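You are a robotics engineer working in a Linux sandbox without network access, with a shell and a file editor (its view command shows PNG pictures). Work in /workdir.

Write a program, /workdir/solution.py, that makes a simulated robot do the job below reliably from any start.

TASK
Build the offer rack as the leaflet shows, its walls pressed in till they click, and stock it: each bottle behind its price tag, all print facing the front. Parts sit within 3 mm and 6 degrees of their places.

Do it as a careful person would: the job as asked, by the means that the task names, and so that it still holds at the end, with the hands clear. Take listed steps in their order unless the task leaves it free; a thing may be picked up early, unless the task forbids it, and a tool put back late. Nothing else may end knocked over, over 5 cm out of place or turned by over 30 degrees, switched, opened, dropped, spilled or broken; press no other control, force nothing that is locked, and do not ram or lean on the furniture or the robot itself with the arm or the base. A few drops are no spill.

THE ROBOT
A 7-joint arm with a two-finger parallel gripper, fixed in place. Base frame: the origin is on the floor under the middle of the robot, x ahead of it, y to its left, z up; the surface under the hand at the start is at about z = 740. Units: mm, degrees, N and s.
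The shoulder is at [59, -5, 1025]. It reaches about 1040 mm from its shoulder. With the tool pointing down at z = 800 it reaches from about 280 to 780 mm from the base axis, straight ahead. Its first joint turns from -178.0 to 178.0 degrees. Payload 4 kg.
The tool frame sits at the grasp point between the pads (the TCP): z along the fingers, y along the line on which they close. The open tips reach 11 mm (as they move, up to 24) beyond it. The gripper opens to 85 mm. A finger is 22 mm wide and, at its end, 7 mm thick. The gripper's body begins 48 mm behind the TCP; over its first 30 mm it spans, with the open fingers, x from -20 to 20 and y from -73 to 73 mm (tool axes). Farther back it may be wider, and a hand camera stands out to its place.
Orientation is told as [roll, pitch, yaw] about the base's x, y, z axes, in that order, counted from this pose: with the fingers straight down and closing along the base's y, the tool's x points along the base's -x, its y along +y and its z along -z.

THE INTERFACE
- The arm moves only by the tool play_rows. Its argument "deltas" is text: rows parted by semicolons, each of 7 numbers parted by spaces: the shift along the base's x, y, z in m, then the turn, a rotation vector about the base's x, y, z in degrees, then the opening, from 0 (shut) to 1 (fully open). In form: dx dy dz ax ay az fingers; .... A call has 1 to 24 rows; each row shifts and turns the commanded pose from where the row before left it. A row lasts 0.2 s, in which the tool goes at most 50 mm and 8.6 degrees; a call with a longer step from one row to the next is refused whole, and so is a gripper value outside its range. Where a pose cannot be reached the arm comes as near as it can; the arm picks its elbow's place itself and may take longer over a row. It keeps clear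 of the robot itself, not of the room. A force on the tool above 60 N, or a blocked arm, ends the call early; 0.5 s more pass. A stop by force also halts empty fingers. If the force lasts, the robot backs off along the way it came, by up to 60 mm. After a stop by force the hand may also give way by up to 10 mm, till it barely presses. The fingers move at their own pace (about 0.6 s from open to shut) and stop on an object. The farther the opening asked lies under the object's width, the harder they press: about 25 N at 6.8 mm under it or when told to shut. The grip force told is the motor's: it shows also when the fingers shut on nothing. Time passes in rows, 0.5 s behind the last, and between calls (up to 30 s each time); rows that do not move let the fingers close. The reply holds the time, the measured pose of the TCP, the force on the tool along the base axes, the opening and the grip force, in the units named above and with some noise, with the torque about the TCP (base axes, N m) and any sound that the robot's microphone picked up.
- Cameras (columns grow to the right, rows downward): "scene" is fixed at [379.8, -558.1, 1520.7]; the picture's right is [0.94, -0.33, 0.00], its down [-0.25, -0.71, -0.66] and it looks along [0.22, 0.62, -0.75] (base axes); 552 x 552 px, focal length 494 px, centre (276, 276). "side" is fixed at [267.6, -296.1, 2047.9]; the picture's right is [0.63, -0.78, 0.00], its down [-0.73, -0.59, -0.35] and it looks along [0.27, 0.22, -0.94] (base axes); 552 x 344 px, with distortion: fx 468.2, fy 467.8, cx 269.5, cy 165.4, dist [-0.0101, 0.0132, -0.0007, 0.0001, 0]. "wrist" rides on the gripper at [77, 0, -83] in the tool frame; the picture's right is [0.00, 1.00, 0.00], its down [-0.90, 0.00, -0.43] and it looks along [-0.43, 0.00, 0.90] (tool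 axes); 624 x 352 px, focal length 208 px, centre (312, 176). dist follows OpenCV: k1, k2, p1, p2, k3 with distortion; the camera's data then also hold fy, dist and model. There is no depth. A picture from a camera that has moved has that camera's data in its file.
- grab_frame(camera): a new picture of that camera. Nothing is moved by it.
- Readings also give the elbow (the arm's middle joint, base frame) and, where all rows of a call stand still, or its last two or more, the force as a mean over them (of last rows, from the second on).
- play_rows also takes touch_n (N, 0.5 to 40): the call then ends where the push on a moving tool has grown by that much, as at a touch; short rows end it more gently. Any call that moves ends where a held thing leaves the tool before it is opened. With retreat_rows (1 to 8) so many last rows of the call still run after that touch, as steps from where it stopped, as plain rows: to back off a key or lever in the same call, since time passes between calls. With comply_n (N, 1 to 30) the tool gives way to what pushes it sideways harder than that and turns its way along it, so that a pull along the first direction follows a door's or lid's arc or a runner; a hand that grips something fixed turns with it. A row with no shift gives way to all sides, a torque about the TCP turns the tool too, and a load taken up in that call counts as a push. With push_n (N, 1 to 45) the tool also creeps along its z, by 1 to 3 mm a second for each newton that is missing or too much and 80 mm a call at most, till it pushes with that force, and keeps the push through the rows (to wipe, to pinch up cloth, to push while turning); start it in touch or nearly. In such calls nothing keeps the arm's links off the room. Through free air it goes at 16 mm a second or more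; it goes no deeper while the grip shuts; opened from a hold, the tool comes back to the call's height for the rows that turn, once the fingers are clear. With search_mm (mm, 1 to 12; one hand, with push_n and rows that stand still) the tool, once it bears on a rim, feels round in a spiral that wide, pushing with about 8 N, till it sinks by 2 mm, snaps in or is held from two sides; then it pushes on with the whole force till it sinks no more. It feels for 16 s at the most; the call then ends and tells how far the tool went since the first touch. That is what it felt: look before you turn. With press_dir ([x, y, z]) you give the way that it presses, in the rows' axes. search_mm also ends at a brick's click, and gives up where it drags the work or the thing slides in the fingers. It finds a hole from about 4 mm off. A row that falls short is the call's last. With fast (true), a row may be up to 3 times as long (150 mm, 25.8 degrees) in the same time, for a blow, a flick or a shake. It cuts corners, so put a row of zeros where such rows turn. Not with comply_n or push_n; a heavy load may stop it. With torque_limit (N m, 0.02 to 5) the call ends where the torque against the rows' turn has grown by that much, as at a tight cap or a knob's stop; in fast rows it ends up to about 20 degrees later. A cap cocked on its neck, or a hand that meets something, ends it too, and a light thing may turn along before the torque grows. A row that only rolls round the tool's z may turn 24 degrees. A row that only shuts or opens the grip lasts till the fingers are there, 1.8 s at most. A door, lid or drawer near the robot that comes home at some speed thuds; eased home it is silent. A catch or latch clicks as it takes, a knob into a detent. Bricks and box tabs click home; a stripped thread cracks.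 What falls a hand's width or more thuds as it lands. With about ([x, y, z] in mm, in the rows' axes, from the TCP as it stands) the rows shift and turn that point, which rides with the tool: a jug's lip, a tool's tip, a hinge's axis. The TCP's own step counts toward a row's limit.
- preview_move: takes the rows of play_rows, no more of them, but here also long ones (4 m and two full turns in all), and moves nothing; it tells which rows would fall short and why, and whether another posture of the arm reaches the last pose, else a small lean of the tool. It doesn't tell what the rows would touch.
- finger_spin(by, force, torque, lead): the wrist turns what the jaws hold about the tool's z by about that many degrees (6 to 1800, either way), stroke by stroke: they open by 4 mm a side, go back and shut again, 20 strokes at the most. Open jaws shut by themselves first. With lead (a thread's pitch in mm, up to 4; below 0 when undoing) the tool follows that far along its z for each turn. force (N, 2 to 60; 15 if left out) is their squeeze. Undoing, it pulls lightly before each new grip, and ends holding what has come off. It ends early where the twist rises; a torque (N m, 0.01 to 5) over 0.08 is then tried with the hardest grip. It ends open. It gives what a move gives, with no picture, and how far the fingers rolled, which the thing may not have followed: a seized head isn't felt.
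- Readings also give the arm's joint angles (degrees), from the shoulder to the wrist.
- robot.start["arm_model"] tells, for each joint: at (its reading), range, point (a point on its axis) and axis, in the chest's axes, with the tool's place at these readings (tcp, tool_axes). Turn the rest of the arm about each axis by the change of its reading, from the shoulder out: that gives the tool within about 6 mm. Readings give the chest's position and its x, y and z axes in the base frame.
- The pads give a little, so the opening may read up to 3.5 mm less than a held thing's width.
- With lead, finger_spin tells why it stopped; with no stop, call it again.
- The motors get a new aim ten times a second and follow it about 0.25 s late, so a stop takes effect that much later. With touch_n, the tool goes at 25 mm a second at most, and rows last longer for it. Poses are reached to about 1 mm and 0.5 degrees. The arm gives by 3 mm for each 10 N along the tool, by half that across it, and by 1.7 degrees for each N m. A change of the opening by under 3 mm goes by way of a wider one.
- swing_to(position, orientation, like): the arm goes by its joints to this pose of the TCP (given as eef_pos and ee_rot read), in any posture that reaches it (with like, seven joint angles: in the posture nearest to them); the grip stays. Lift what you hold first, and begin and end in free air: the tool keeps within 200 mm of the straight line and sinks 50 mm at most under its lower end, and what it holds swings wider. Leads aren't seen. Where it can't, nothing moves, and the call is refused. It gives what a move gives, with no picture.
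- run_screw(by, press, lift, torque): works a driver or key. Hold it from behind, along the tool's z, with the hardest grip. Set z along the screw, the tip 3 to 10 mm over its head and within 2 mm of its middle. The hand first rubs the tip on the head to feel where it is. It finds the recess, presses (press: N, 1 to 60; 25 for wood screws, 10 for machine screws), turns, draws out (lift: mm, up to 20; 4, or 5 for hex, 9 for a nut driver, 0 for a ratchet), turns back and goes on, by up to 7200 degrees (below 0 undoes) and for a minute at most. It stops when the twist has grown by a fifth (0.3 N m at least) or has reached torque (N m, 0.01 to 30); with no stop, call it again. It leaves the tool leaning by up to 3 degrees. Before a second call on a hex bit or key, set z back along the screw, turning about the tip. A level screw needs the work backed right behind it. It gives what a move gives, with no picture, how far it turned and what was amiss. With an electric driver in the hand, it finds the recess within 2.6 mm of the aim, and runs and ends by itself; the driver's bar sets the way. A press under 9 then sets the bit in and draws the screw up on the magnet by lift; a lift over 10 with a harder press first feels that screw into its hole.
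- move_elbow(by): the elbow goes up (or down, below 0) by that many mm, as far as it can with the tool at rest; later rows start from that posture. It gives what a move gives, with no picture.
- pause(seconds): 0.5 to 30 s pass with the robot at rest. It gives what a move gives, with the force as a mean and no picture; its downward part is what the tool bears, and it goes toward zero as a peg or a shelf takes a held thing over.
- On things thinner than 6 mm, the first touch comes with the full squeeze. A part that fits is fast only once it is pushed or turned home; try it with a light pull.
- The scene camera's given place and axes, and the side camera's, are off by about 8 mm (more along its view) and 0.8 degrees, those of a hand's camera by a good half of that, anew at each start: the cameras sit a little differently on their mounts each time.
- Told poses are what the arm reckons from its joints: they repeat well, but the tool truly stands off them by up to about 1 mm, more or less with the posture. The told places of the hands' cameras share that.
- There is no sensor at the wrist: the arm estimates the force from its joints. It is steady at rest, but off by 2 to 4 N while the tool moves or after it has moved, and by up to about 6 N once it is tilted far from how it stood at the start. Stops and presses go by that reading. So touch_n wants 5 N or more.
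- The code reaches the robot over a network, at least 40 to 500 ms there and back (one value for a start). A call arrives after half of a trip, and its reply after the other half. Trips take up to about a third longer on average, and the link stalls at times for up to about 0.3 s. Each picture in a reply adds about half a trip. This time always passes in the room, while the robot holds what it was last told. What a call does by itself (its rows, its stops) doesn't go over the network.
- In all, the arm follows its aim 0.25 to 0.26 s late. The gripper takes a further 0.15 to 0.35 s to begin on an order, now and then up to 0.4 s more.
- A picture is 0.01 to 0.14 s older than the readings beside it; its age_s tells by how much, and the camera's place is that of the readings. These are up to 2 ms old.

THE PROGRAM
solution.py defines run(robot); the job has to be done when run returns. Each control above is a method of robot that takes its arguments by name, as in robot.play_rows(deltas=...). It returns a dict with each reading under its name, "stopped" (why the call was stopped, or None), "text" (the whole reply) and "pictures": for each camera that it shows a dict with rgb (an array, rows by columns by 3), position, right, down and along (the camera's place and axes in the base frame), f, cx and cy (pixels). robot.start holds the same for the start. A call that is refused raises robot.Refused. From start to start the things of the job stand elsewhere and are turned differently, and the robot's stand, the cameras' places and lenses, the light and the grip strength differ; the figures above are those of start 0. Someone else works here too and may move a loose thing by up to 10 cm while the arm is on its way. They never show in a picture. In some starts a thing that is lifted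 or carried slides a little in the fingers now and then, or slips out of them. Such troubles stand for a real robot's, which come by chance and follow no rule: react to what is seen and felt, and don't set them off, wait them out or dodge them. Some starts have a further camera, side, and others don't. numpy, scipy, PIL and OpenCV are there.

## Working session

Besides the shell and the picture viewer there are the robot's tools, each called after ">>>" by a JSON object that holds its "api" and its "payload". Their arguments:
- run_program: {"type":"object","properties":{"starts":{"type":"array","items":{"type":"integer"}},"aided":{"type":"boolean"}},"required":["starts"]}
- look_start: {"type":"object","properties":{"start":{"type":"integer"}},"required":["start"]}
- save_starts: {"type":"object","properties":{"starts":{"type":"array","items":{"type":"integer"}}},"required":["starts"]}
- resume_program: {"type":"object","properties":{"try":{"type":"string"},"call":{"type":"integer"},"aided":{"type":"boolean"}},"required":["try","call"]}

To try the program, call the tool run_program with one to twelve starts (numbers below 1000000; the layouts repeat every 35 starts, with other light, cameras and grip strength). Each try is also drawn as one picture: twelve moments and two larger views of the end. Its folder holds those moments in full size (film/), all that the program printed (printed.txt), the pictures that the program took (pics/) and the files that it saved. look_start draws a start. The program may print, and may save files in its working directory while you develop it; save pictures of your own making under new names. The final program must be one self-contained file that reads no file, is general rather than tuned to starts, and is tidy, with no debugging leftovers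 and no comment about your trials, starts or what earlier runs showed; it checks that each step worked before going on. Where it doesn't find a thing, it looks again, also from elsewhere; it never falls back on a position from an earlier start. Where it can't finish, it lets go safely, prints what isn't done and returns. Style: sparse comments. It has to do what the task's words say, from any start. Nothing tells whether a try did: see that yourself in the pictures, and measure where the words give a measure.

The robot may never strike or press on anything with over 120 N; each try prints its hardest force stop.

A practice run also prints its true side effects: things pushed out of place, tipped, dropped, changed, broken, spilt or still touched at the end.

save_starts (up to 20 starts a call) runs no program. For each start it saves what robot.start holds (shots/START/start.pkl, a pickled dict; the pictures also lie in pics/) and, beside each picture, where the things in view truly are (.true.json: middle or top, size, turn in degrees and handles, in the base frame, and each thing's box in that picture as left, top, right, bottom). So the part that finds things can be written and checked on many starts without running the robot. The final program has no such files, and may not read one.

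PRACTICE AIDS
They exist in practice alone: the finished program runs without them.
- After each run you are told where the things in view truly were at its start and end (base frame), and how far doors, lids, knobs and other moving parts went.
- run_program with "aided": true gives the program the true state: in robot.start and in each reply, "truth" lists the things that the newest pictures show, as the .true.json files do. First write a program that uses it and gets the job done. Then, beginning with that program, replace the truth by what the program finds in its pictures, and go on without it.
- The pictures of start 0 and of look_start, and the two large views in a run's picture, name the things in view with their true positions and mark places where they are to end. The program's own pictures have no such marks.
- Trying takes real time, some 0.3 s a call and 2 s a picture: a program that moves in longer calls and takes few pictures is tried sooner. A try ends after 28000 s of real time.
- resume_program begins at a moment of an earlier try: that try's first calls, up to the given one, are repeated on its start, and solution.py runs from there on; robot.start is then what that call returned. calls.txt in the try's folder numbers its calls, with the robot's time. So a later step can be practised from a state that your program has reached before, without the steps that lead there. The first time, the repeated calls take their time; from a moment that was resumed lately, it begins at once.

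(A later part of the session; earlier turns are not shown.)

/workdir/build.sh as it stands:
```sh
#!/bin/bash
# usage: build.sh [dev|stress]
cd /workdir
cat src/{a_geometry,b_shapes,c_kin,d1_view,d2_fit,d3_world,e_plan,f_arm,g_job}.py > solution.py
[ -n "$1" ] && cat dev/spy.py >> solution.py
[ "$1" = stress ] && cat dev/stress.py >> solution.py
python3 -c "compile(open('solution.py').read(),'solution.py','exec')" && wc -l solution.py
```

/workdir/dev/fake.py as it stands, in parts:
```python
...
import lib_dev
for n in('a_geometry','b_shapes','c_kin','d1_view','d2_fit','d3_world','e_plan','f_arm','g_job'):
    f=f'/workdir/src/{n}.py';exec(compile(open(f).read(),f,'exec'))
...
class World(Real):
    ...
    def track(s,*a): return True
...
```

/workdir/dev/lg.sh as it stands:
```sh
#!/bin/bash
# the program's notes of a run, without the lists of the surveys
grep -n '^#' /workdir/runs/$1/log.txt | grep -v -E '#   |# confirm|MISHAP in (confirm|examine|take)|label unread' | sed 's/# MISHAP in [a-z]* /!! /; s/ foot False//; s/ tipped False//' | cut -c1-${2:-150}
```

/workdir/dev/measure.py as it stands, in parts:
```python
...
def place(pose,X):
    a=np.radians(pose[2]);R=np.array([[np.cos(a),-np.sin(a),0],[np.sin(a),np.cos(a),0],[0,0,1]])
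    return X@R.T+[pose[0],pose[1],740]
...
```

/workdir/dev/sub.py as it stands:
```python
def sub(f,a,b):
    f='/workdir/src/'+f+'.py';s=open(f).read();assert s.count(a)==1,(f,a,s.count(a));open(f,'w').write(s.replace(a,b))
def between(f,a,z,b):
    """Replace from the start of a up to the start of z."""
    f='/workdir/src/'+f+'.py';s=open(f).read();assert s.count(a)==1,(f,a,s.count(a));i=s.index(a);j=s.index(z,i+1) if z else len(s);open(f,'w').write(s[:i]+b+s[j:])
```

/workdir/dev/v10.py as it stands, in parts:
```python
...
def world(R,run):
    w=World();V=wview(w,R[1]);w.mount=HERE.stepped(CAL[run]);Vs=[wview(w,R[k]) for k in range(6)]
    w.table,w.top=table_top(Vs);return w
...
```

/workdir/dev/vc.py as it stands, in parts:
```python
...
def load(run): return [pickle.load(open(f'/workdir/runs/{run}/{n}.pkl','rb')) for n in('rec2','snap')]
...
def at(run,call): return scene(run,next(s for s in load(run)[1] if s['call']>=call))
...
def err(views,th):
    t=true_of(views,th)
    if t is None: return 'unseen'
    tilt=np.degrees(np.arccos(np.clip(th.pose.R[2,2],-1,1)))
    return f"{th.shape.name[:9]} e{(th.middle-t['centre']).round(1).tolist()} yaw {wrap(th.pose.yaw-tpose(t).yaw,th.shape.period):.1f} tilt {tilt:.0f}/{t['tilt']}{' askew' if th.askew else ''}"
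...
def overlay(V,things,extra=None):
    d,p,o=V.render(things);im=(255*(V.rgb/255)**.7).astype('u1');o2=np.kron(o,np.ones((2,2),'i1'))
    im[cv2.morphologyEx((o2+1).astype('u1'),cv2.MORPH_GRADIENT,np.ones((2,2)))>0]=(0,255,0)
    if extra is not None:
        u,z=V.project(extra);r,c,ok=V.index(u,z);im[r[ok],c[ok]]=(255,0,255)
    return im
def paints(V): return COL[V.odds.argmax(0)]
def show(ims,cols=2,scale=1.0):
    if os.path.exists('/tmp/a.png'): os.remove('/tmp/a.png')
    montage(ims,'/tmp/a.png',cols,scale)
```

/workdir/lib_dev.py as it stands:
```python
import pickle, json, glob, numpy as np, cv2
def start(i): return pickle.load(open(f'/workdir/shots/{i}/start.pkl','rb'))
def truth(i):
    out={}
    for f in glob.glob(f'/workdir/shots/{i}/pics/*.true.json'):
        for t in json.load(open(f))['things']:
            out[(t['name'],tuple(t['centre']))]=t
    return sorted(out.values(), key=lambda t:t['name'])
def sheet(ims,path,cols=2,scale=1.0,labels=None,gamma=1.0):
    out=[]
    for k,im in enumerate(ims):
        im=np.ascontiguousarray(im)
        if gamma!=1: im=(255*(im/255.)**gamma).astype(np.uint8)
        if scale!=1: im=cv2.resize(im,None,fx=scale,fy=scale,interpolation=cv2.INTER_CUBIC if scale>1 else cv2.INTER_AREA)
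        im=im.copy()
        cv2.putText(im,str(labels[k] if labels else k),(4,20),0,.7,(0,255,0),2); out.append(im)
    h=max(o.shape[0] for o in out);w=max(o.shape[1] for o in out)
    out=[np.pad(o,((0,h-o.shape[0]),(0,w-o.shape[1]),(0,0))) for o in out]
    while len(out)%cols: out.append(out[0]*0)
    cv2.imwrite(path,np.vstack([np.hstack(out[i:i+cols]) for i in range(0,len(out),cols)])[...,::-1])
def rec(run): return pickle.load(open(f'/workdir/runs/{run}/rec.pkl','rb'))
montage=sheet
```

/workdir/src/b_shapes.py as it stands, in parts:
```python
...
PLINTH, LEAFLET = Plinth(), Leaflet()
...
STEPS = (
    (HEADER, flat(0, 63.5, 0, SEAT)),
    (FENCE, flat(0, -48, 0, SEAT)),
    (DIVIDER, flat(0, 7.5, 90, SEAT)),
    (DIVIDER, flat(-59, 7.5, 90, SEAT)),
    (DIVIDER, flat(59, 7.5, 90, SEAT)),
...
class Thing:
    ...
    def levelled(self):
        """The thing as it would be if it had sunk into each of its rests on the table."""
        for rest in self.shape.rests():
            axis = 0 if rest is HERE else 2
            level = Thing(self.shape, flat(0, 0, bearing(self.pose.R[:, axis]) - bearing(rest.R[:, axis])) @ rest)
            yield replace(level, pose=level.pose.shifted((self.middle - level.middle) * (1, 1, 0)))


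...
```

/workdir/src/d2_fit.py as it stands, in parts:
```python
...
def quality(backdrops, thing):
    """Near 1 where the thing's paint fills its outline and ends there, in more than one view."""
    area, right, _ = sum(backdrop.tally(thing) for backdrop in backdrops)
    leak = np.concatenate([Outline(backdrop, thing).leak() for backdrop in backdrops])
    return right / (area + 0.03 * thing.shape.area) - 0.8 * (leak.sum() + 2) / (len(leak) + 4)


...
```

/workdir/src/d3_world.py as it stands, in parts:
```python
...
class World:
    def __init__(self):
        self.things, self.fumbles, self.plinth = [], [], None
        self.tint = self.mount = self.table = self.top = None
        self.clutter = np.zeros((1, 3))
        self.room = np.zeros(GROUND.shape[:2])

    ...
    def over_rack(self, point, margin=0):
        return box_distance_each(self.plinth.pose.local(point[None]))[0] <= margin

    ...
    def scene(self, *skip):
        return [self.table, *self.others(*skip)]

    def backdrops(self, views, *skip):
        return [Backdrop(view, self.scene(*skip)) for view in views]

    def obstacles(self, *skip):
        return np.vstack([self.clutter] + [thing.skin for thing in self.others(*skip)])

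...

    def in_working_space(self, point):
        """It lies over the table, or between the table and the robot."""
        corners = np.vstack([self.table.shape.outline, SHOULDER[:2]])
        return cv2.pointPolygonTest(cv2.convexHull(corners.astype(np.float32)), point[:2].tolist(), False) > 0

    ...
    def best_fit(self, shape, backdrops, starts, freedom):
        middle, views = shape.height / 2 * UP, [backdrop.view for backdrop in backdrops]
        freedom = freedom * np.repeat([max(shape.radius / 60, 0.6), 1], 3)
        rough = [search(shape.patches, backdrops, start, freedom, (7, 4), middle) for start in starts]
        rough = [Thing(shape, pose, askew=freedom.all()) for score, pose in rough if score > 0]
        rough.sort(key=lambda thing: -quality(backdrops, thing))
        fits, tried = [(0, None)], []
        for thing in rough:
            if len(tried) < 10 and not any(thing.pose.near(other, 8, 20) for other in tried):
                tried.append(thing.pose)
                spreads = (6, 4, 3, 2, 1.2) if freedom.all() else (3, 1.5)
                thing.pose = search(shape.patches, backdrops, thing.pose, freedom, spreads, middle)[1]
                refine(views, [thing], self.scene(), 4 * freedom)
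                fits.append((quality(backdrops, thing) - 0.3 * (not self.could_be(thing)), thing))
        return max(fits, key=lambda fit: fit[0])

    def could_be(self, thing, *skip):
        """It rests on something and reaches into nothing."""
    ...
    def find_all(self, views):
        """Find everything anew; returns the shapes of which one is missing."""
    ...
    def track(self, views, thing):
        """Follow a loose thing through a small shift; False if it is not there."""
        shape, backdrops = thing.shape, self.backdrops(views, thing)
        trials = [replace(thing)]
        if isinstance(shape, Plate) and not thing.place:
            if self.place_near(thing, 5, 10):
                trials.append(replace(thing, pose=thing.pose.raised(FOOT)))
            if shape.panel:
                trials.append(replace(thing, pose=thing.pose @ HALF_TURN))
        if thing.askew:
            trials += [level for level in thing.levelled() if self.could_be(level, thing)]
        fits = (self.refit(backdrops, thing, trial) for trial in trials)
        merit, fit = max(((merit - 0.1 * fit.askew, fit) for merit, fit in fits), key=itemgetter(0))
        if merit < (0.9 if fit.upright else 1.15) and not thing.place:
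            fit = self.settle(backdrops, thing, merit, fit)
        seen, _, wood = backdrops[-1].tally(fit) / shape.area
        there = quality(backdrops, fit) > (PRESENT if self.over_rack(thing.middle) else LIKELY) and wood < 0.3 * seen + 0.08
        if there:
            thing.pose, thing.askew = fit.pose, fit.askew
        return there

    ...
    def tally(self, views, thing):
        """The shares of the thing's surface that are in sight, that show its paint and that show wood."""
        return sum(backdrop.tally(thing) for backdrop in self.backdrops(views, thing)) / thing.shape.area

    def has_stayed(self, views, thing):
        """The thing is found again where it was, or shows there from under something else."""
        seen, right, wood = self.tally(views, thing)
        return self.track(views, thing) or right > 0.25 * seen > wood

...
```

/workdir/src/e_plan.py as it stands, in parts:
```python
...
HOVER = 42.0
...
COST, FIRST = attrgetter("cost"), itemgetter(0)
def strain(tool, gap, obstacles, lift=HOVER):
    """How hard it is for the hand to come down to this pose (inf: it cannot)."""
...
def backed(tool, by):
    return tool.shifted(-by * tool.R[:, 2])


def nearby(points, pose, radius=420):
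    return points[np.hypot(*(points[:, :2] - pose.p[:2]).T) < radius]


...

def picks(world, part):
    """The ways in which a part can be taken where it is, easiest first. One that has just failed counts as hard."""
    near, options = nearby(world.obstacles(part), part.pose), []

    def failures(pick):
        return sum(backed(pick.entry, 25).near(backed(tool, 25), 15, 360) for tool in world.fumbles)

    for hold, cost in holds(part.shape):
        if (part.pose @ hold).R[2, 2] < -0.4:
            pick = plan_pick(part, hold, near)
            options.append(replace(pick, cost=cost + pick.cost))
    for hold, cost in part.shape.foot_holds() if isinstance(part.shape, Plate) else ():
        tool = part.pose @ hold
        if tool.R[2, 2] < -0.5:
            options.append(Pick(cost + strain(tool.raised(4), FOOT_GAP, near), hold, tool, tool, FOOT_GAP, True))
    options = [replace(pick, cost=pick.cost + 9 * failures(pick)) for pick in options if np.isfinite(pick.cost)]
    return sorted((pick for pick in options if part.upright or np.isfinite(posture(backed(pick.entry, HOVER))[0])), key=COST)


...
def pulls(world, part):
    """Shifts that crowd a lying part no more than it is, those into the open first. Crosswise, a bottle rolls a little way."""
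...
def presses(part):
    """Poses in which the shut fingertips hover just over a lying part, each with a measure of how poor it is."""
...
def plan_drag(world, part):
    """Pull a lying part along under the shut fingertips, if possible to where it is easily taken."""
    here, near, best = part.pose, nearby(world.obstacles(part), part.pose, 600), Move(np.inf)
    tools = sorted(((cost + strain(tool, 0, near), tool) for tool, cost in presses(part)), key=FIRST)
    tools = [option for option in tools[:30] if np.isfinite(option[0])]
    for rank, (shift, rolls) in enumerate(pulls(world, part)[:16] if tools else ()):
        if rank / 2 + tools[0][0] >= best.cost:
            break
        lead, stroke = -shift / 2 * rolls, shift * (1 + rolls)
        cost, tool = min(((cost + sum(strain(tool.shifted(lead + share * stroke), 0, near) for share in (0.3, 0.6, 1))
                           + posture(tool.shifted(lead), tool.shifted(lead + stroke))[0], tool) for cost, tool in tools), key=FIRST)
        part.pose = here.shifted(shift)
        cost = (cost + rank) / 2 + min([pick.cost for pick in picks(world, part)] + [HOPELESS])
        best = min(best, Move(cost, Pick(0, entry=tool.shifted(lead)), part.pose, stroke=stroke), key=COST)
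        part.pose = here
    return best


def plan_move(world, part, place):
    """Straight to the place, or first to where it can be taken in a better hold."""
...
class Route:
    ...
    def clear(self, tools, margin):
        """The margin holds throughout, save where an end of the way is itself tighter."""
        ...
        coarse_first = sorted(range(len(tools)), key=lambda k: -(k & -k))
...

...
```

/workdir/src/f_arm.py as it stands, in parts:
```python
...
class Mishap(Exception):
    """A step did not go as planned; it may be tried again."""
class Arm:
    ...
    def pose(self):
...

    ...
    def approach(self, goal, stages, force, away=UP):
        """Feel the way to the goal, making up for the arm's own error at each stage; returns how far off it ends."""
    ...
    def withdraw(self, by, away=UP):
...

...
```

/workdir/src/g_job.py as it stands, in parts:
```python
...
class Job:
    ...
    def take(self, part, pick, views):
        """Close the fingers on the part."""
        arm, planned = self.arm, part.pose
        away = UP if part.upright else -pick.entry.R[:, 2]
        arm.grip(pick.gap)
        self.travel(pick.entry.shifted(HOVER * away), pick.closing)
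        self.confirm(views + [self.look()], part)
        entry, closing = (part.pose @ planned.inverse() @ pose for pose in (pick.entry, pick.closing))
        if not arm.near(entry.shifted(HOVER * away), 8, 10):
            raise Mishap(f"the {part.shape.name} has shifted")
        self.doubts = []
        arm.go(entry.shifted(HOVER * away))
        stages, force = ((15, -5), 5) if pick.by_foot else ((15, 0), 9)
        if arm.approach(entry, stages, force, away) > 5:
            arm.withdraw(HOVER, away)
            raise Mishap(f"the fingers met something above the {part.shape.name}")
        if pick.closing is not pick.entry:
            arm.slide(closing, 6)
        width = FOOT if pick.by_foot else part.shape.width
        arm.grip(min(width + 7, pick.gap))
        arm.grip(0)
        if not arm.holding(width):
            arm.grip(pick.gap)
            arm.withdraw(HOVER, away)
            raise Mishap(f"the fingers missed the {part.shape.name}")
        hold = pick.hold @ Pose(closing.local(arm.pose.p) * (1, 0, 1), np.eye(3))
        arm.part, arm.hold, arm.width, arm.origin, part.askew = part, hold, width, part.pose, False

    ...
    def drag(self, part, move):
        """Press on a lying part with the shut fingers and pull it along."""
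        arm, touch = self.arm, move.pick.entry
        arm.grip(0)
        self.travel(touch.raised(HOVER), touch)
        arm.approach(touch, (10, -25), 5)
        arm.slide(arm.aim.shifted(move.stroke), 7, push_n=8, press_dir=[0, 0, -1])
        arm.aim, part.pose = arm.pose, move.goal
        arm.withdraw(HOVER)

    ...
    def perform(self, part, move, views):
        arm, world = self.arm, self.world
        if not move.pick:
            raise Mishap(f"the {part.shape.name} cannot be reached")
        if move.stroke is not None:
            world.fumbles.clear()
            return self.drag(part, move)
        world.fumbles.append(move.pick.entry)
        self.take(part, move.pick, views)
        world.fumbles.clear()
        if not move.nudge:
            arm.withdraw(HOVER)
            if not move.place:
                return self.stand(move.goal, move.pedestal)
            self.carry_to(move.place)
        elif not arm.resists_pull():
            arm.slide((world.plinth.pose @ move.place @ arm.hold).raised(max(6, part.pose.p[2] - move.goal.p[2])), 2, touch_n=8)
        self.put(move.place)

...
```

```bash
cd /workdir && cp -r src src_old8 && cat > /tmp/e1.py <<'E'
exec(open('/workdir/dev/sub.py').read())
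sub('d3_world','''    def in_working_space(self, point):''','''    def vain_tries(self, thing, within):
        """The tool poses that have been tried in vain on a thing at about this place."""
        return [tool for middle, tool in self.fumbles if np.hypot(*(middle - thing.middle)[:2]) < within]

    def is_decoy(self, thing):
        """A standing part would have been caught by now."""
        return thing.upright and not self.over_rack(thing.middle) and len(self.vain_tries(thing, 40)) > 2

    def in_working_space(self, point):''')
sub('d3_world','''(quality(backdrops, thing) - 0.3 * (not self.could_be(thing)), thing)''','''(quality(backdrops, thing) - 0.3 * (self.is_decoy(thing) or not self.could_be(thing)), thing)''')
sub('d3_world','''        return self.track(views, thing) or right > 0.25 * seen > wood''','''        return not self.is_decoy(thing) and (self.track(views, thing) or right > 0.25 * seen > wood)''')
sub('d3_world','''        seen, _, wood = backdrops[-1].tally(fit) / shape.area
''','''        if fit.askew and (level := next(fit.levelled())).pose.near(fit.pose, 2.5, 4):
            fit = level
        seen, _, wood = backdrops[-1].tally(fit) / shape.area
''')
sub('e_plan','''def picks(world, part):
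    """The ways in which a part can be taken where it is, easiest first. One that has just failed counts as hard."""
    near, options = nearby(world.obstacles(part), part.pose), []

    def failures(pick):
        return sum(backed(pick.entry, 25).near(backed(tool, 25), 15, 360) for tool in world.fumbles)

''','''def failures(world, part, tool):
    """How often a pose like this one has failed to move the part."""
    return sum(backed(tool, 25).near(backed(other, 25), 15, 360) for other in world.vain_tries(part, 12))


def picks(world, part):
    """The ways in which a part can be taken where it is, easiest first."""
    near, options = nearby(world.obstacles(part), part.pose), []
''')
sub('e_plan','''9 * failures(pick))''','''9 * failures(world, part, pick.entry))''')
sub('e_plan','''    tools = sorted(((cost + strain(tool, 0, near), tool) for tool, cost in presses(part)), key=FIRST)
''','''    tools = sorted(((cost + strain(tool, 0, near) + 6 * failures(world, part, tool), tool) for tool, cost in presses(part)), key=FIRST)
''')
sub('g_job','''        if move.stroke is not None:
            world.fumbles.clear()
            return self.drag(part, move)
        world.fumbles.append(move.pick.entry)
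''','''        world.fumbles.append((part.middle, move.pick.entry))
        if move.stroke is not None:
            return self.drag(part, move)
''')
E
python3 /tmp/e1.py; cat /tmp/fk_after19.out; cat dev/s1.py; cat dev/stress.py
```

```text
"""Replays the surveys of runs with the present code."""
exec(open('/workdir/dev/vc.py').read())
for a in sys.argv[1:]:
    run,*calls=a.split(':')
    for s in load(run)[1]:
        if s['kind']!='survey' or calls and str(s['call']) not in calls: continue
        w,views,th,held=scene(run,s);t0=time.time();m=w.find_all(views)
        bad=[]
        for t in w.things:
            if t.shape is LEAFLET: continue
            tr=true_of(views,t);e=np.linalg.norm(t.middle-tr['centre']) if tr else 99
            tilt=np.degrees(np.arccos(np.clip(t.pose.R[2,2],-1,1)))
            if e>5 or abs(tilt-tr['tilt'])>8 or t.shape is PLINTH and abs(wrap(t.pose.yaw-tpose(tr).yaw))>3: bad.append(err(views,t))
        print(run,s['call'],len(views),f'{time.time()-t0:.0f}s','missing',[x.name for x in m],bad,flush=True)


# Practice only: lets held parts fall on purpose, to exercise the recovery.
DROP={'left':4,'at':None};RNG=np.random.default_rng()
def arm_drop(s,r,th,pick,v):
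    DROP['at']=None
    if DROP['left'] and RNG.random()<(0.45 if isinstance(th.shape,Bottle) else 0.15 if pick.by_foot else 0.3): DROP['at']=int(RNG.choice([0,0,1,2,2]))
hook(Job,'take',arm_drop)
plain=Spy.__getattr__
def dropping(s,n):
    f=plain(s,n)
    def g(**k):
        arm=JOB[0].arm if JOB else None
        if n in('play_rows','swing_to') and arm and arm.part and DROP['at'] is not None and 'touch_n' not in k and 'push_n' not in k:
            DROP['at']-=1
            if DROP['at']<0:
                DROP['at']=None;DROP['left']-=1
                if n=='swing_to':
                    d=(np.array(k['position'])-arm.pose.p)*(1,1,0)*RNG.uniform(.2,.9);m=int(np.linalg.norm(d)/22)+1
                    rows=[[*(d/m/1000),0,0,0,0] for _ in range(min(m,18))]
                else: rows=[[float(v) for v in r.split()] for r in k['deltas'].split(';')]
                j=len(rows)-2 if n=='swing_to' else int(RNG.integers(len(rows)));j=max(j,0)
                rows+=[[0]*7 for _ in range(max(0,j+6-len(rows)))]
                for r in rows[j:j+3]: r[6]=(arm.width+4)/85
                say('# DROP',arm.part.shape.name,n,'row',j,'of',len(rows),'hold lean',round(arm.hold.lean),'from',arm.part.pose.p.round().tolist())
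                reply=plain(s,'play_rows')(deltas=';'.join(' '.join(f'{v:.6f}' for v in r) for r in rows[:24]))
                reply['stopped']=reply['stopped'] or 'dropped'
                return reply
        return f(**k)
    return g
Spy.__getattr__=dropping
```

```bash
cd /workdir && cat > /tmp/e2.py <<'E'
exec(open('/workdir/dev/sub.py').read())
between('d3_world','    def vain_tries(','    def in_working_space(','''    def is_decoy(self, thing):
        """The fingers have twice closed here on something unlike a standing part."""
        return thing.upright and sum(np.linalg.norm(point - thing.middle) < 30 for point in self.blanks) > 1

''')
sub('d3_world','''        self.things, self.fumbles, self.plinth = [], [], None
        self.tint = self.mount = self.table = self.top = None''','''        self.things, self.fumbles, self.blanks = [], [], []
        self.plinth = self.tint = self.mount = self.table = self.top = None''')
sub('e_plan','''    return sum(backed(tool, 25).near(backed(other, 25), 15, 360) for other in world.vain_tries(part, 12))''',
'''    return sum(np.linalg.norm(middle - part.middle) < 12 and backed(tool, 25).near(backed(other, 25), 15, 360)
               for middle, other in world.fumbles)''')
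sub('g_job','''            arm.withdraw(HOVER, away)
            raise Mishap(f"the fingers missed the {part.shape.name}")''','''            arm.withdraw(HOVER, away)
            self.world.blanks += [part.middle] * (part.upright and not self.world.over_rack(part.middle))
            raise Mishap(f"the fingers missed the {part.shape.name}")''')
E
python3 /tmp/e2.py; grep -n -A8 'def is_decoy' src/d3_world.py; cat > /tmp/t3.py <<'E'
exec(open('/workdir/dev/vc.py').read())
run='019_start140'
ss=[s for s in load(run)[1] if s['kind']=='survey']
for s in ss[-4:]:
    w,views,th,held=scene(run,s)
    w.blanks=[np.array([713,-436,782.])]*2
    m=w.find_all(views);print(s['call'],[x.name for x in m],[err(views,t) for t in w.loose],flush=True)
E
OMP_NUM_THREADS=1 python3 /tmp/t3.py; cat /tmp/fk_after19.out
```

```text
145:    def is_decoy(self, thing):
146-        """The fingers have twice closed here on something unlike a standing part."""
147-        return thing.upright and sum(np.linalg.norm(point - thing.middle) < 30 for point in self.blanks) > 1
148-
149-    def in_working_space(self, point):
150-        """It lies over the table, or between the table and the robot."""
151-        corners = np.vstack([self.table.shape.outline, SHOULDER[:2]])
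152-        return cv2.pointPolygonTest(cv2.convexHull(corners.astype(np.float32)), point[:2].tolist(), False) > 0
153-
1196 [] ['lutein bo e[0.0, 0.3, 0.5] yaw 1.4 tilt 0/0', 'lutein bo e[-0.5, -0.3, 0.5] yaw -0.4 tilt 0/0', 'iron bott e[42.3, -348.0, -23.2] yaw 92.3 tilt 10/0 askew']
1237 [] ['lutein bo e[0.1, 0.1, 0.5] yaw 2.4 tilt 0/0', 'lutein bo e[-0.2, -0.5, 0.5] yaw -0.5 tilt 0/0', 'iron bott e[45.2, -343.0, -19.5] yaw 76.7 tilt 6/0 askew']
1269 [] ['lutein bo e[0.1, -0.0, 0.5] yaw 2.1 tilt 0/0', 'lutein bo e[-0.5, -0.5, 0.5] yaw -0.5 tilt 0/0', 'iron bott e[43.6, -344.3, -21.1] yaw 89.7 tilt 3/0 askew']
1309 ['iron bottle'] ['lutein bo e[0.2, -0.0, 0.5] yaw 1.8 tilt 0/0', 'lutein bo e[-0.3, -0.3, 0.5] yaw -1.1 tilt 0/0']
```

```bash
cd /workdir && python3 - <<'E'
exec(open('/workdir/dev/sub.py').read())
sub('d3_world','''return thing.upright and sum(np.linalg.norm(point''','''return thing.pose.R[2, 2] > 0.8 and sum(np.linalg.norm(point''')
E
OMP_NUM_THREADS=1 python3 /tmp/t3.py; cat /tmp/fk_after19.out; dev/lg.sh 019_start163 150 | grep -n -B6 -A12 'cannot be reached'
```

```text
1196 ['iron bottle'] ['lutein bo e[0.0, 0.3, 0.5] yaw 1.4 tilt 0/0', 'lutein bo e[-0.5, -0.3, 0.5] yaw -0.4 tilt 0/0']
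1237 ['iron bottle'] ['lutein bo e[0.1, 0.1, 0.5] yaw 2.4 tilt 0/0', 'lutein bo e[-0.2, -0.5, 0.5] yaw -0.5 tilt 0/0']
1269 ['iron bottle'] ['lutein bo e[0.1, -0.0, 0.5] yaw 2.1 tilt 0/0', 'lutein bo e[-0.5, -0.5, 0.5] yaw -0.5 tilt 0/0']
1309 ['iron bottle'] ['lutein bo e[0.2, -0.0, 0.5] yaw 1.8 tilt 0/0', 'lutein bo e[-0.3, -0.4, 0.5] yaw -1.2 tilt 0/0']
46-570:# took iron bottle lean 80 cost 5.8 gap 60
47-589:# examined 2 iron bottle at [560, -86, 782] e[0.4, 0.8, 0.5] yaw 0.7 tilt 0/0
48-599:# took iron bottle lean 30 cost 0.3 gap 60
49-621:# examined 2 iron bottle at [512, 145, 804] e[1.3, 1.0, -0.5] yaw -0.3 tilt 0/0
50-622:# ACCEPT 7 1 True off [0.6, -0.5, 0.0] 0.3 true ([-0.0, 0.5, 0.5], 1, 0)
51-632:# examined 3 iron bottle at [647, -301, 764] e[-0.3, 0.3, 0.5] yaw 0.2 tilt 90/90
52:633:!! the iron bottle cannot be reached
53-647:# found 6 missing [] 
54-663:# examined 3 iron bottle at [647, -301, 764] e[-0.4, 0.3, 0.5] yaw 0.2 tilt 90/90
55:664:!! the iron bottle cannot be reached
56-678:# found 6 missing [] 
57-695:# examined 3 iron bottle at [647, -300, 764] e[-0.1, 0.6, 0.5] yaw -0.1 tilt 90/90
58-707:# took iron bottle lean 90 cost 8.8 gap 60
59-730:# examined 2 iron bottle at [584, -170, 782] e[0.0, -0.1, 0.5] yaw -0.4 tilt 0/0
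60-740:# took iron bottle lean 10 cost 0.2 gap 60
61-758:# examined 2 iron bottle at [567, 143, 804] e[0.6, 0.6, -0.5] yaw 0.4 tilt 0/0
62-759:# ACCEPT 8 1 False off [1.5, -1.0, -0.0] 0.0 true ([1.8, -0.5, 0.5], 0, 0)
63-769:# took iron bottle lean 10 cost 0.0 gap 60
64-781:# examined 2 iron bottle at [566, 141, 804] e[0.1, 0.4, -0.5] yaw 1.7 tilt 0/0
65-782:# ACCEPT 8 2 True off [0.6, -0.4, -0.0] 1.3 true ([0.8, -0.5, 0.5], 0, 0)
66-789:# examined 2 lutein bottle at [637, 25, 782] e[-0.3, 1.2, 0.5] yaw 0.0 tilt 0/0
67-801:# took lutein bottle lean 30 cost 0.2 gap 60
```

```bash
cd /workdir && sed -n 624,634p runs/019_start163/log.txt | cut -c1-100; cat > /tmp/t4.py <<'E'
exec(open('/workdir/dev/vc.py').read())
run='019_start163'
ss=[s for s in load(run)[1] if s['kind']=='confirm']
import re
for s in ss:
    w,views,th,held=scene(run,s)
    if th and np.hypot(*(th.middle[:2]-(647,-301)))<10:
        w.track(views,th)
        P=picks(w,th);print(s['call'],len(P),[round(p.cost,1) for p in P[:5]],'pulls',len(pulls(w,th)))
        m=plan_drag(w,th);print(' drag',m.cost,m.stroke)
        m=plan_move(w,th,STEPS[8][1]);print(' move',m.cost,m.stroke)
        if len(views)==3: keep=w,views,th
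w,views,th=keep
show([overlay(v,w.scene(),w.clutter) for v in views]+[paints(views[0])],2,0.9)
E
OMP_NUM_THREADS=1 python3 /tmp/t4.py
```

```text
468 t1062.8 swing<travel<travel<views_from<examine  [681.0, -183.7, 899.9] [0.1, -0.1, -5.0] F[-1.3,
469 t1063.8 follow<go<travel<travel  [681.3, -183.5, 861.7] [0.0, 0.0, -4.9] F[-0.7, -1.8, 0.4] g85.
470 PIC
471 t1070.8 swing<travel<travel<views_from<examine  [721.7, -204.5, 927.0] [0.1, -0.1, 130.1] F[-0.8
472 PIC
473 t1074.0 swing<travel<travel<views_from<examine  [631.2, -178.9, 862.2] [0.0, 0.1, 175.4] F[0.0, 
474 PIC
# confirm 3 iron bottle at [647, -301, 764] e[-0.3, 0.3, 0.5] yaw 0.2 tilt 90/90
# examined 3 iron bottle at [647, -301, 764] e[-0.3, 0.3, 0.5] yaw 0.2 tilt 90/90
# MISHAP in advance the iron bottle cannot be reached
475 t1075.9 follow<withdraw<recover  [631.0, -179.1, 887.0] [0.0, 0.0, 175.3] F[-1.2, -1.2, -0.3] g8
475 0 [] pulls 6
 drag inf None
 move inf None
497 0 [] pulls 6
 drag inf None
 move inf None
519 1 [np.float64(8.8)] pulls 2
 drag 8.829154635303112 [18.25 35.6   0.  ]
 move 10.326052918589255 None
524 1 [np.float64(8.8)] pulls 2
 drag 8.816954145901438 [18.21 35.62  0.  ]
 move 10.278857782727322 None
```

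View /tmp/a.png

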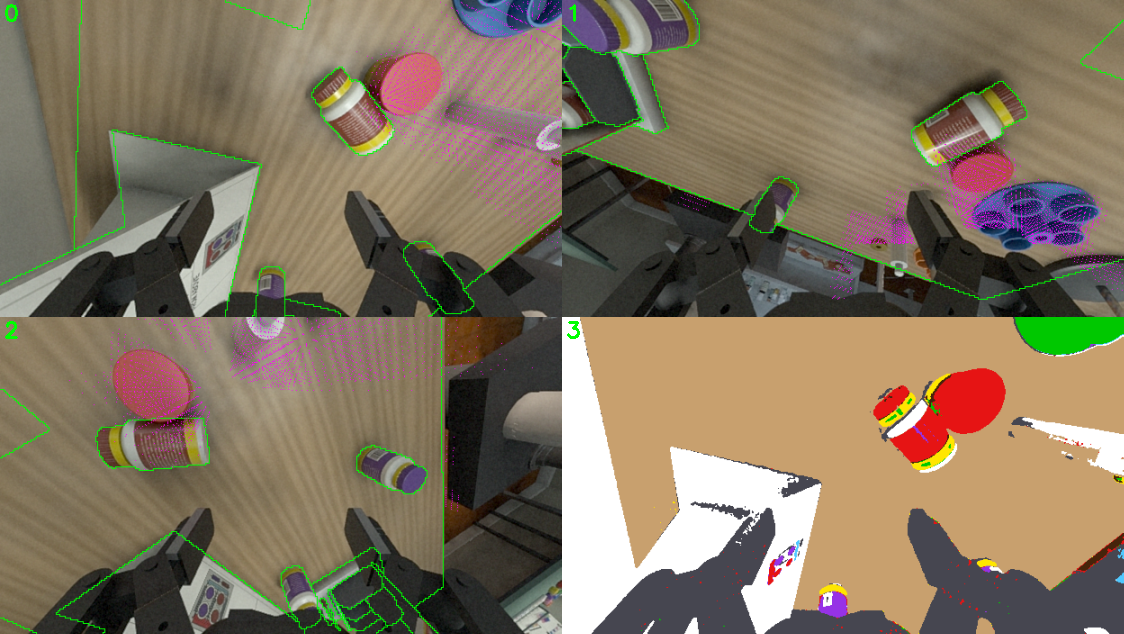

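```bash
cd /workdir && cat > /tmp/t5.py <<'E'
exec(open('/workdir/dev/vc.py').read())
run='019_start163'
S=load(run)[1]
for call in (475,497):
    _,close,_,_=at(run,call)
    s=next(s for s in S if s['kind']=='survey' and s['call']>call)
    for extra in ([],close):
        w,views,th,held=scene(run,s)
        w.find_all(extra+views)
        th=min(w.loose,key=lambda t:np.hypot(*(t.middle[:2]-(647,-301))))
        P=picks(w,th);m=plan_drag(w,th)
        print(call,len(extra),len(w.clutter),[round(p.cost,1) for p in P[:5]],'pulls',len(pulls(w,th)),' drag',m.cost,m.stroke,[ (t.pose.p.round(),round(t.pose.yaw),round(quality(w.backdrops(views,t),t),2)) for t in w.things if t.shape is LEAFLET],flush=True)
E
OMP_NUM_THREADS=1 python3 /tmp/t5.py; cat /tmp/fk_after19.out
```

```text
475 0 13536 [] pulls 6  drag inf None [(array([709.,  37., 740.]), -86, np.float64(0.04)), (array([710.,  11., 740.]), -87, np.float64(0.47))]
475 3 10045 [] pulls 6  drag 12.27691159611274 [17.99 35.73  0.  ] [(array([708.,  13., 740.]), -86, np.float64(0.88)), (array([ 909., -421.,  740.]), -165, np.float64(0.44))]
497 0 12553 [] pulls 6  drag inf None [(array([707.,  13., 740.]), -86, np.float64(0.88))]
497 3 8280 [np.float64(7.9), np.float64(9.9)] pulls 6  drag 7.3544886924398964 [18.   35.72  0.  ] [(array([707.,  13., 740.]), -86, np.float64(0.88)), (array([ 727., -626.,  740.]), -89, np.float64(0.5))]
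```

```bash
cd /workdir && python3 - <<'E'
exec(open('/workdir/dev/sub.py').read())
sub('g_job','''        if not move.pick:
            raise Mishap''','''        if not move.pick:
            self.doubts = views
            raise Mishap''')
sub('g_job','''        arm.approach(touch, (10, -25), 5)
''','''        self.doubts = []
        arm.approach(touch, (10, -25), 5)
''')
E
sleep 200; cat /tmp/fk_after19.out; cat /tmp/fa.txt /tmp/fb.txt | wc -l
```

```text
32
```

```bash
cd /workdir && sleep 240; cat /tmp/fk_after19.out; echo; cat /tmp/fake_base.txt | head -40
```

```text
0 seated 11 t 833 pics 78 bad 0 risk 3734 cpu 33 ['SWING iron b 1065', 'SWING iron b 1065', 'SWING iron b 1021']
1 seated 11 t 829 pics 78 bad 0 risk 1034 cpu 30 ['header pick 7']
2 seated 11 t 759 pics 78 bad 0 risk 1244 cpu 39 ['header pick 5', 'lutein pick 5']
3 seated 11 t 722 pics 78 bad 0 risk 1307 cpu 34 []
4 seated 11 t 783 pics 78 bad 0 risk 1755 cpu 34 ['SWING header 1080', 'SWING lutein 1098', 'SWING lutein 984']
5 seated 11 t 806 pics 78 bad 0 risk 921 cpu 29 []
6 seated 11 t 852 pics 81 bad 0 risk 1291 cpu 36 ['front  pick 5', 'stand lutein']
7 seated 11 t 854 pics 80 bad 1 risk 1517 cpu 68 ['SWING iron b 1098', 'SWING lutein 1059']
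8 seated 11 t 738 pics 78 bad 0 risk 1497 cpu 31 []
9 seated 11 t 680 pics 78 bad 0 risk 1027 cpu 30 []
10 seated 11 t 839 pics 78 bad 0 risk 1949 cpu 34 ['SWING iron b 1098']
11 seated 11 t 741 pics 78 bad 0 risk 1407 cpu 31 []
12 seated 11 t 773 pics 78 bad 0 risk 994 cpu 32 ['lutein pick 6']
13 seated 11 t 790 pics 78 bad 0 risk 1755 cpu 31 ['SWING iron b 1098', 'SWING lutein 1135']
14 seated 11 t 742 pics 78 bad 0 risk 915 cpu 32 ['iron p pick 6']
15 seated 11 t 828 pics 81 bad 0 risk 1966 cpu 33 ['header pick 9', 'SWING divide 1091', 'lutein pick 4', 'stand lutein']
16 seated 11 t 758 pics 78 bad 0 risk 734 cpu 19 []
17 seated 11 t 753 pics 78 bad 0 risk 1060 cpu 27 ['lutein pick 10']
18 seated 11 t 762 pics 78 bad 0 risk 978 cpu 26 []
19 seated 11 t 875 pics 80 bad 0 risk 2213 cpu 37 ['SWING iron b 1059']
20 seated 11 t 740 pics 78 bad 0 risk 799 cpu 21 []
21 seated 11 t 798 pics 78 bad 0 risk 2351 cpu 44 ['SWING divide 1053', 'divide pick 4', 'SWING divide 1053']
22 seated 11 t 758 pics 78 bad 0 risk 1325 cpu 28 ['SWING iron b 1097']
23 seated 11 t 852 pics 78 bad 0 risk 1131 cpu 32 ['SWING lutein 1021']
24 seated 11 t 811 pics 78 bad 0 risk 1658 cpu 36 ['header pick 5', 'front  pick 5', 'iron p pick 5', 'SWING iron p 986', 'SWING lutein 949']
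25 seated 11 t 740 pics 78 bad 0 risk 947 cpu 30 []
26 seated 11 t 711 pics 78 bad 0 risk 810 cpu 25 []
27 seated 11 t 830 pics 78 bad 0 risk 1761 cpu 37 ['SWING lutein 984']
28 seated 11 t 878 pics 86 bad 0 risk 1842 cpu 55 ['header pick 5', 'SWING divide 938', 'stand iron b', 'stand lutein']
29 seated 11 t 799 pics 78 bad 0 risk 2012 cpu 33 ['SWING divide 1053', 'SWING lutein 984']
30 seated 11 t 707 pics 78 bad 0 risk 1070 cpu 31 ['iron b pick 5', 'SWING lutein 1022']
31 seated 11 t 770 pics 78 bad 0 risk 1114 cpu 35 []
32 seated 11 t 818 pics 81 bad 0 risk 1921 cpu 34 ['stand lutein']
33 seated 11 t 689 pics 78 bad 0 risk 2617 cpu 29 ['SWING divide 1014']
34 seated 11 t 801 pics 78 bad 0 risk 905 cpu 28 []
```

```bash
cd /workdir && ps aux | grep fake | head; cat /tmp/fa.txt /tmp/fb.txt | grep -v 'rack is built' | sort -n | cut -c1-200; cat dev/fake.py
```

```text
agent    11284  0.0  0.0   4320  2600 ?        S    04:39   0:00 grep fake
0 seated 11 t 821 pics 78 bad 0 risk 1981 cpu 62 []
1 seated 11 t 840 pics 78 bad 0 risk 1056 cpu 56 ['header pick 7']
2 seated 11 t 770 pics 78 bad 0 risk 1270 cpu 60 ['header pick 5', 'lutein pick 5']
3 seated 11 t 733 pics 78 bad 0 risk 1334 cpu 55 []
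4 seated 11 t 804 pics 78 bad 0 risk 1556 cpu 79 ['SWING lutein 1098']
5 seated 11 t 817 pics 78 bad 0 risk 946 cpu 54 []
6 seated 11 t 864 pics 81 bad 0 risk 1321 cpu 72 ['front  pick 5', 'stand lutein']
7 seated 11 t 863 pics 80 bad 1 risk 1534 cpu 133 ['SWING iron b 1098', 'SWING lutein 1059']
8 seated 11 t 749 pics 78 bad 0 risk 1532 cpu 66 []
9 seated 11 t 691 pics 78 bad 0 risk 1050 cpu 56 []
10 seated 11 t 849 pics 78 bad 0 risk 1972 cpu 60 ['SWING iron b 1098']
11 seated 11 t 751 pics 78 bad 0 risk 1435 cpu 59 []
12 seated 11 t 782 pics 78 bad 0 risk 1012 cpu 56 ['lutein pick 6']
13 seated 11 t 793 pics 78 bad 0 risk 1659 cpu 55 ['SWING lutein 1135']
14 seated 11 t 753 pics 78 bad 0 risk 938 cpu 56 ['iron p pick 6']
15 seated 11 t 839 pics 81 bad 0 risk 1446 cpu 56 ['header pick 9', 'lutein pick 4', 'stand lutein']
16 seated 11 t 769 pics 78 bad 0 risk 757 cpu 41 []
17 seated 11 t 763 pics 78 bad 0 risk 1094 cpu 52 ['lutein pick 10']
18 seated 11 t 773 pics 78 bad 0 risk 1002 cpu 50 []
19 seated 11 t 885 pics 80 bad 0 risk 2234 cpu 65 ['SWING iron b 1059']
20 seated 11 t 751 pics 78 bad 0 risk 822 cpu 41 []
21 seated 11 t 836 pics 78 bad 0 risk 1630 cpu 83 ['divide pick 6']
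22 seated 11 t 768 pics 78 bad 0 risk 1348 cpu 53 ['SWING iron b 1097']
24 seated 11 t 850 pics 81 bad 0 risk 1623 cpu 63 ['header pick 5', 'front  pick 5', 'iron p pick 5', 'SWING iron p 986', 'stand lutein']
"""Kinematic stand-in: runs Job over the saved layouts without the simulator."""
import sys,time,pickle,traceback; sys.path.insert(0,'/workdir')
import lib_dev
for n in('a_geometry','b_shapes','c_kin','d1_view','d2_fit','d3_world','e_plan','f_arm','g_job'):
    f=f'/workdir/src/{n}.py';exec(compile(open(f).read(),f,'exec'))
KIND={'rack plinth':PLINTH,'red header board':HEADER,'blue front fence':FENCE,'grey divider':DIVIDER,'brown price tag':IRON_TAG,'purple price tag':LUTEIN_TAG,'small iron bottle':IRON,'small lutein bottle':LUTEIN,'leaflet':LEAFLET}
def tpose(t):
    p=flat(*t['centre'][:2],t['yaw']+(90 if 'div' in t['name'] else 0),TABLE)
    return p@flat(0,-96.5,0,0) if t['name']=='leaflet' else p
Real=World
CLUT=next(s for s in pickle.load(open('/workdir/runs/013_start101/snap.pkl','rb')) if s['kind']=='confirm')['clutter'].astype(float);CLUT=CLUT[(CLUT[:,1]<-100)&(CLUT[:,0]>300)]
class World(Real):
    def load(s,T):
        s.things=[Thing(KIND[t['name']],tpose(t)) for t in T if t['name'] in KIND and not(t['name']=='leaflet' and t['centre'][1]<-300)]
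        s.plinth=next(t for t in s.things if t.shape is PLINTH);s.x0=min(t.pose.p[0] for t in s.things)-40;s.y0=s.plinth.pose.p[1]
        ys=[t.pose.p[1] for t in s.things if t.shape is not LEAFLET];s.y0=(max(ys)+min(ys))/2+370;s.x0-=10
        s.table=Thing(Table(np.array([(s.x0+a,b,TABLE) for a in(0,730) for b in(-650,s.y0)])),HERE)
        s.clutter=CLUT+(s.x0-254,s.y0-592,0);s.top=s.table.shape.distance(GROUND-10*UP)<-1
        free=cKDTree(s.clutter[:,:2]).query(GROUND[...,:2])[0]>5
        s.room=CELL*cv2.distanceTransform(np.uint8(s.top&free),cv2.DIST_L2,5)
    def view(s,*a): return None
    def find_all(s,views):
        if not s.things: s.load(s.T)
        return []
    def calibrate(s,views): pass
    def vanished(s,*a): return []
    def track(s,*a): return True
    track_rack=turn_by_label=track
class Robot:
    class Refused(Exception): pass
    def __init__(s,st):
        s.start=st;s.q=np.array(st['joint angles'],float);s.pose=Arm(s).pose;s.gap=85;s.t=0;s.pics=0;s.bad=0
    def rep(s):
        return {'eef_pos':s.pose.p,'ee_rot':Rotation.from_matrix(s.pose.R@TOOL_DOWN).as_euler('xyz',degrees=True),'joint angles':s.q,'finger_gap':max(s.gap,s.job.arm.width or 0),'stopped':None,'force':[0,0,0],'heard':'snap'}
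    risk=0;high=0
    def expose(s,pose,dt):
        a=s.job.arm
        if a.part:
            skin=(pose@a.hold.inverse()).apply(a.part.shape.skin);h=max(0,skin[:,2].min()-TABLE);s.risk+=dt*5*(h/42+25*np.exp(min(-s.job.world.table.shape.inland(skin.mean(0))/(55+.1*h if isinstance(a.part.shape,Bottle) else 18+.2*h),.7)))
    def play_rows(s,deltas,**k):
        for r in deltas.split(';'):
            v=np.array(r.split(),float);s.pose=s.pose.stepped(np.r_[v[:3]*1000,v[3:6]]);s.gap=v[6]*85;s.t+=.2
            if not k: s.expose(s.pose,.2)
            if not np.isfinite(postures(s.pose)[1].min()): s.bad+=1
            else: s.q=nearest_posture(s.pose,s.q)
        s.t+=.8
        return s.rep()
    def swing_to(s,position,orientation,like):
        if s.job.arm.part: s.job.notes.append(f'SWING {s.job.arm.part.shape.name[:6]} {position[2]:.0f}')
        for q in np.linspace(s.q,like,10): s.expose(forward(q)[0],(1+abs(np.array(like)-s.q).max()/20)/10)
        s.pose=Pose(np.array(position),Rotation.from_euler('xyz',orientation,degrees=True).as_matrix()@TOOL_DOWN);s.t+=1+abs(np.array(like)-s.q).max()/20;s.q=np.array(like)
        return s.rep()
    def grab_frame(s,camera): s.pics+=1;return {'pictures':{'wrist':None}}
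def make(i):
    r=Robot(lib_dev.start(i));job=r.job=Job(r);job.world.T=lib_dev.truth(i);arm=job.arm;job.notes=[]
    oa=arm.approach
    arm.approach=lambda goal,stages,force,away=UP: oa(goal,[max(d,0) for d in stages],force,away)
    arm.holding=lambda w: True
    ot,os_,ov=job.take,job.stand,job.views_from
    def take(part,pick,views):
        if pick.cost>4: job.notes.append(f'{part.shape.name[:6]} pick {pick.cost:.0f}')
        if len(views)<2: job.notes.append(f'{part.shape.name[:6]} views {len(views)}')
        ot(part,pick,views)
    def stand(*a): job.notes.append('stand '+arm.part.shape.name[:6]);os_(*a)
    otr=job.travel
    def travel(*a):
        try: otr(*a)
        except Mishap as e: job.notes.append(f'[{e} {traceback.extract_stack()[-2].name}]');raise
    job.take,job.stand,job.travel=take,stand,travel
    return job,r
if __name__=='__main__':
    for i in map(int,sys.argv[1:]) if sys.argv[1:] else range(35):
        job,r=make(i);t0=time.time()
        try: job.run()
        except Exception as e: traceback.print_exc()
        print(i,'seated',len(job.world.seated),'t',round(r.t),'pics',r.pics,'bad',r.bad,'risk',round(r.risk),'cpu',round(time.time()-t0),job.notes,flush=True)
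```

```bash
cd /workdir && while pgrep -f dev/fake.py >/dev/null; do sleep 10; done; tail -14 /tmp/fk_after19.out; ./build.sh dev
```

```text
22 seated 11 t 768 pics 78 bad 0 risk 1348 cpu 53 ['SWING iron b 1097']
23 seated 11 t 860 pics 78 bad 0 risk 1061 cpu 67 ['SWING lutein 983']
24 seated 11 t 850 pics 81 bad 0 risk 1623 cpu 63 ['header pick 5', 'front  pick 5', 'iron p pick 5', 'SWING iron p 986', 'stand lutein']
25 seated 11 t 751 pics 78 bad 0 risk 972 cpu 52 []
26 seated 11 t 722 pics 78 bad 0 risk 833 cpu 47 []
27 seated 11 t 850 pics 78 bad 0 risk 1747 cpu 71 []
28 seated 11 t 878 pics 86 bad 0 risk 1774 cpu 86 ['header pick 5', 'stand iron b', 'stand lutein']
29 seated 11 t 808 pics 78 bad 0 risk 2030 cpu 75 ['SWING divide 1053', 'SWING lutein 984']
30 seated 11 t 717 pics 78 bad 0 risk 1091 cpu 62 ['iron b pick 5', 'SWING lutein 1022']
31 seated 11 t 781 pics 78 bad 0 risk 1138 cpu 60 []
32 seated 11 t 830 pics 81 bad 0 risk 1950 cpu 58 ['stand lutein']
33 seated 11 t 714 pics 78 bad 0 risk 2431 cpu 62 []
34 seated 11 t 812 pics 78 bad 0 risk 929 cpu 57 []
1385.94 62.2857
2483 solution.py
```

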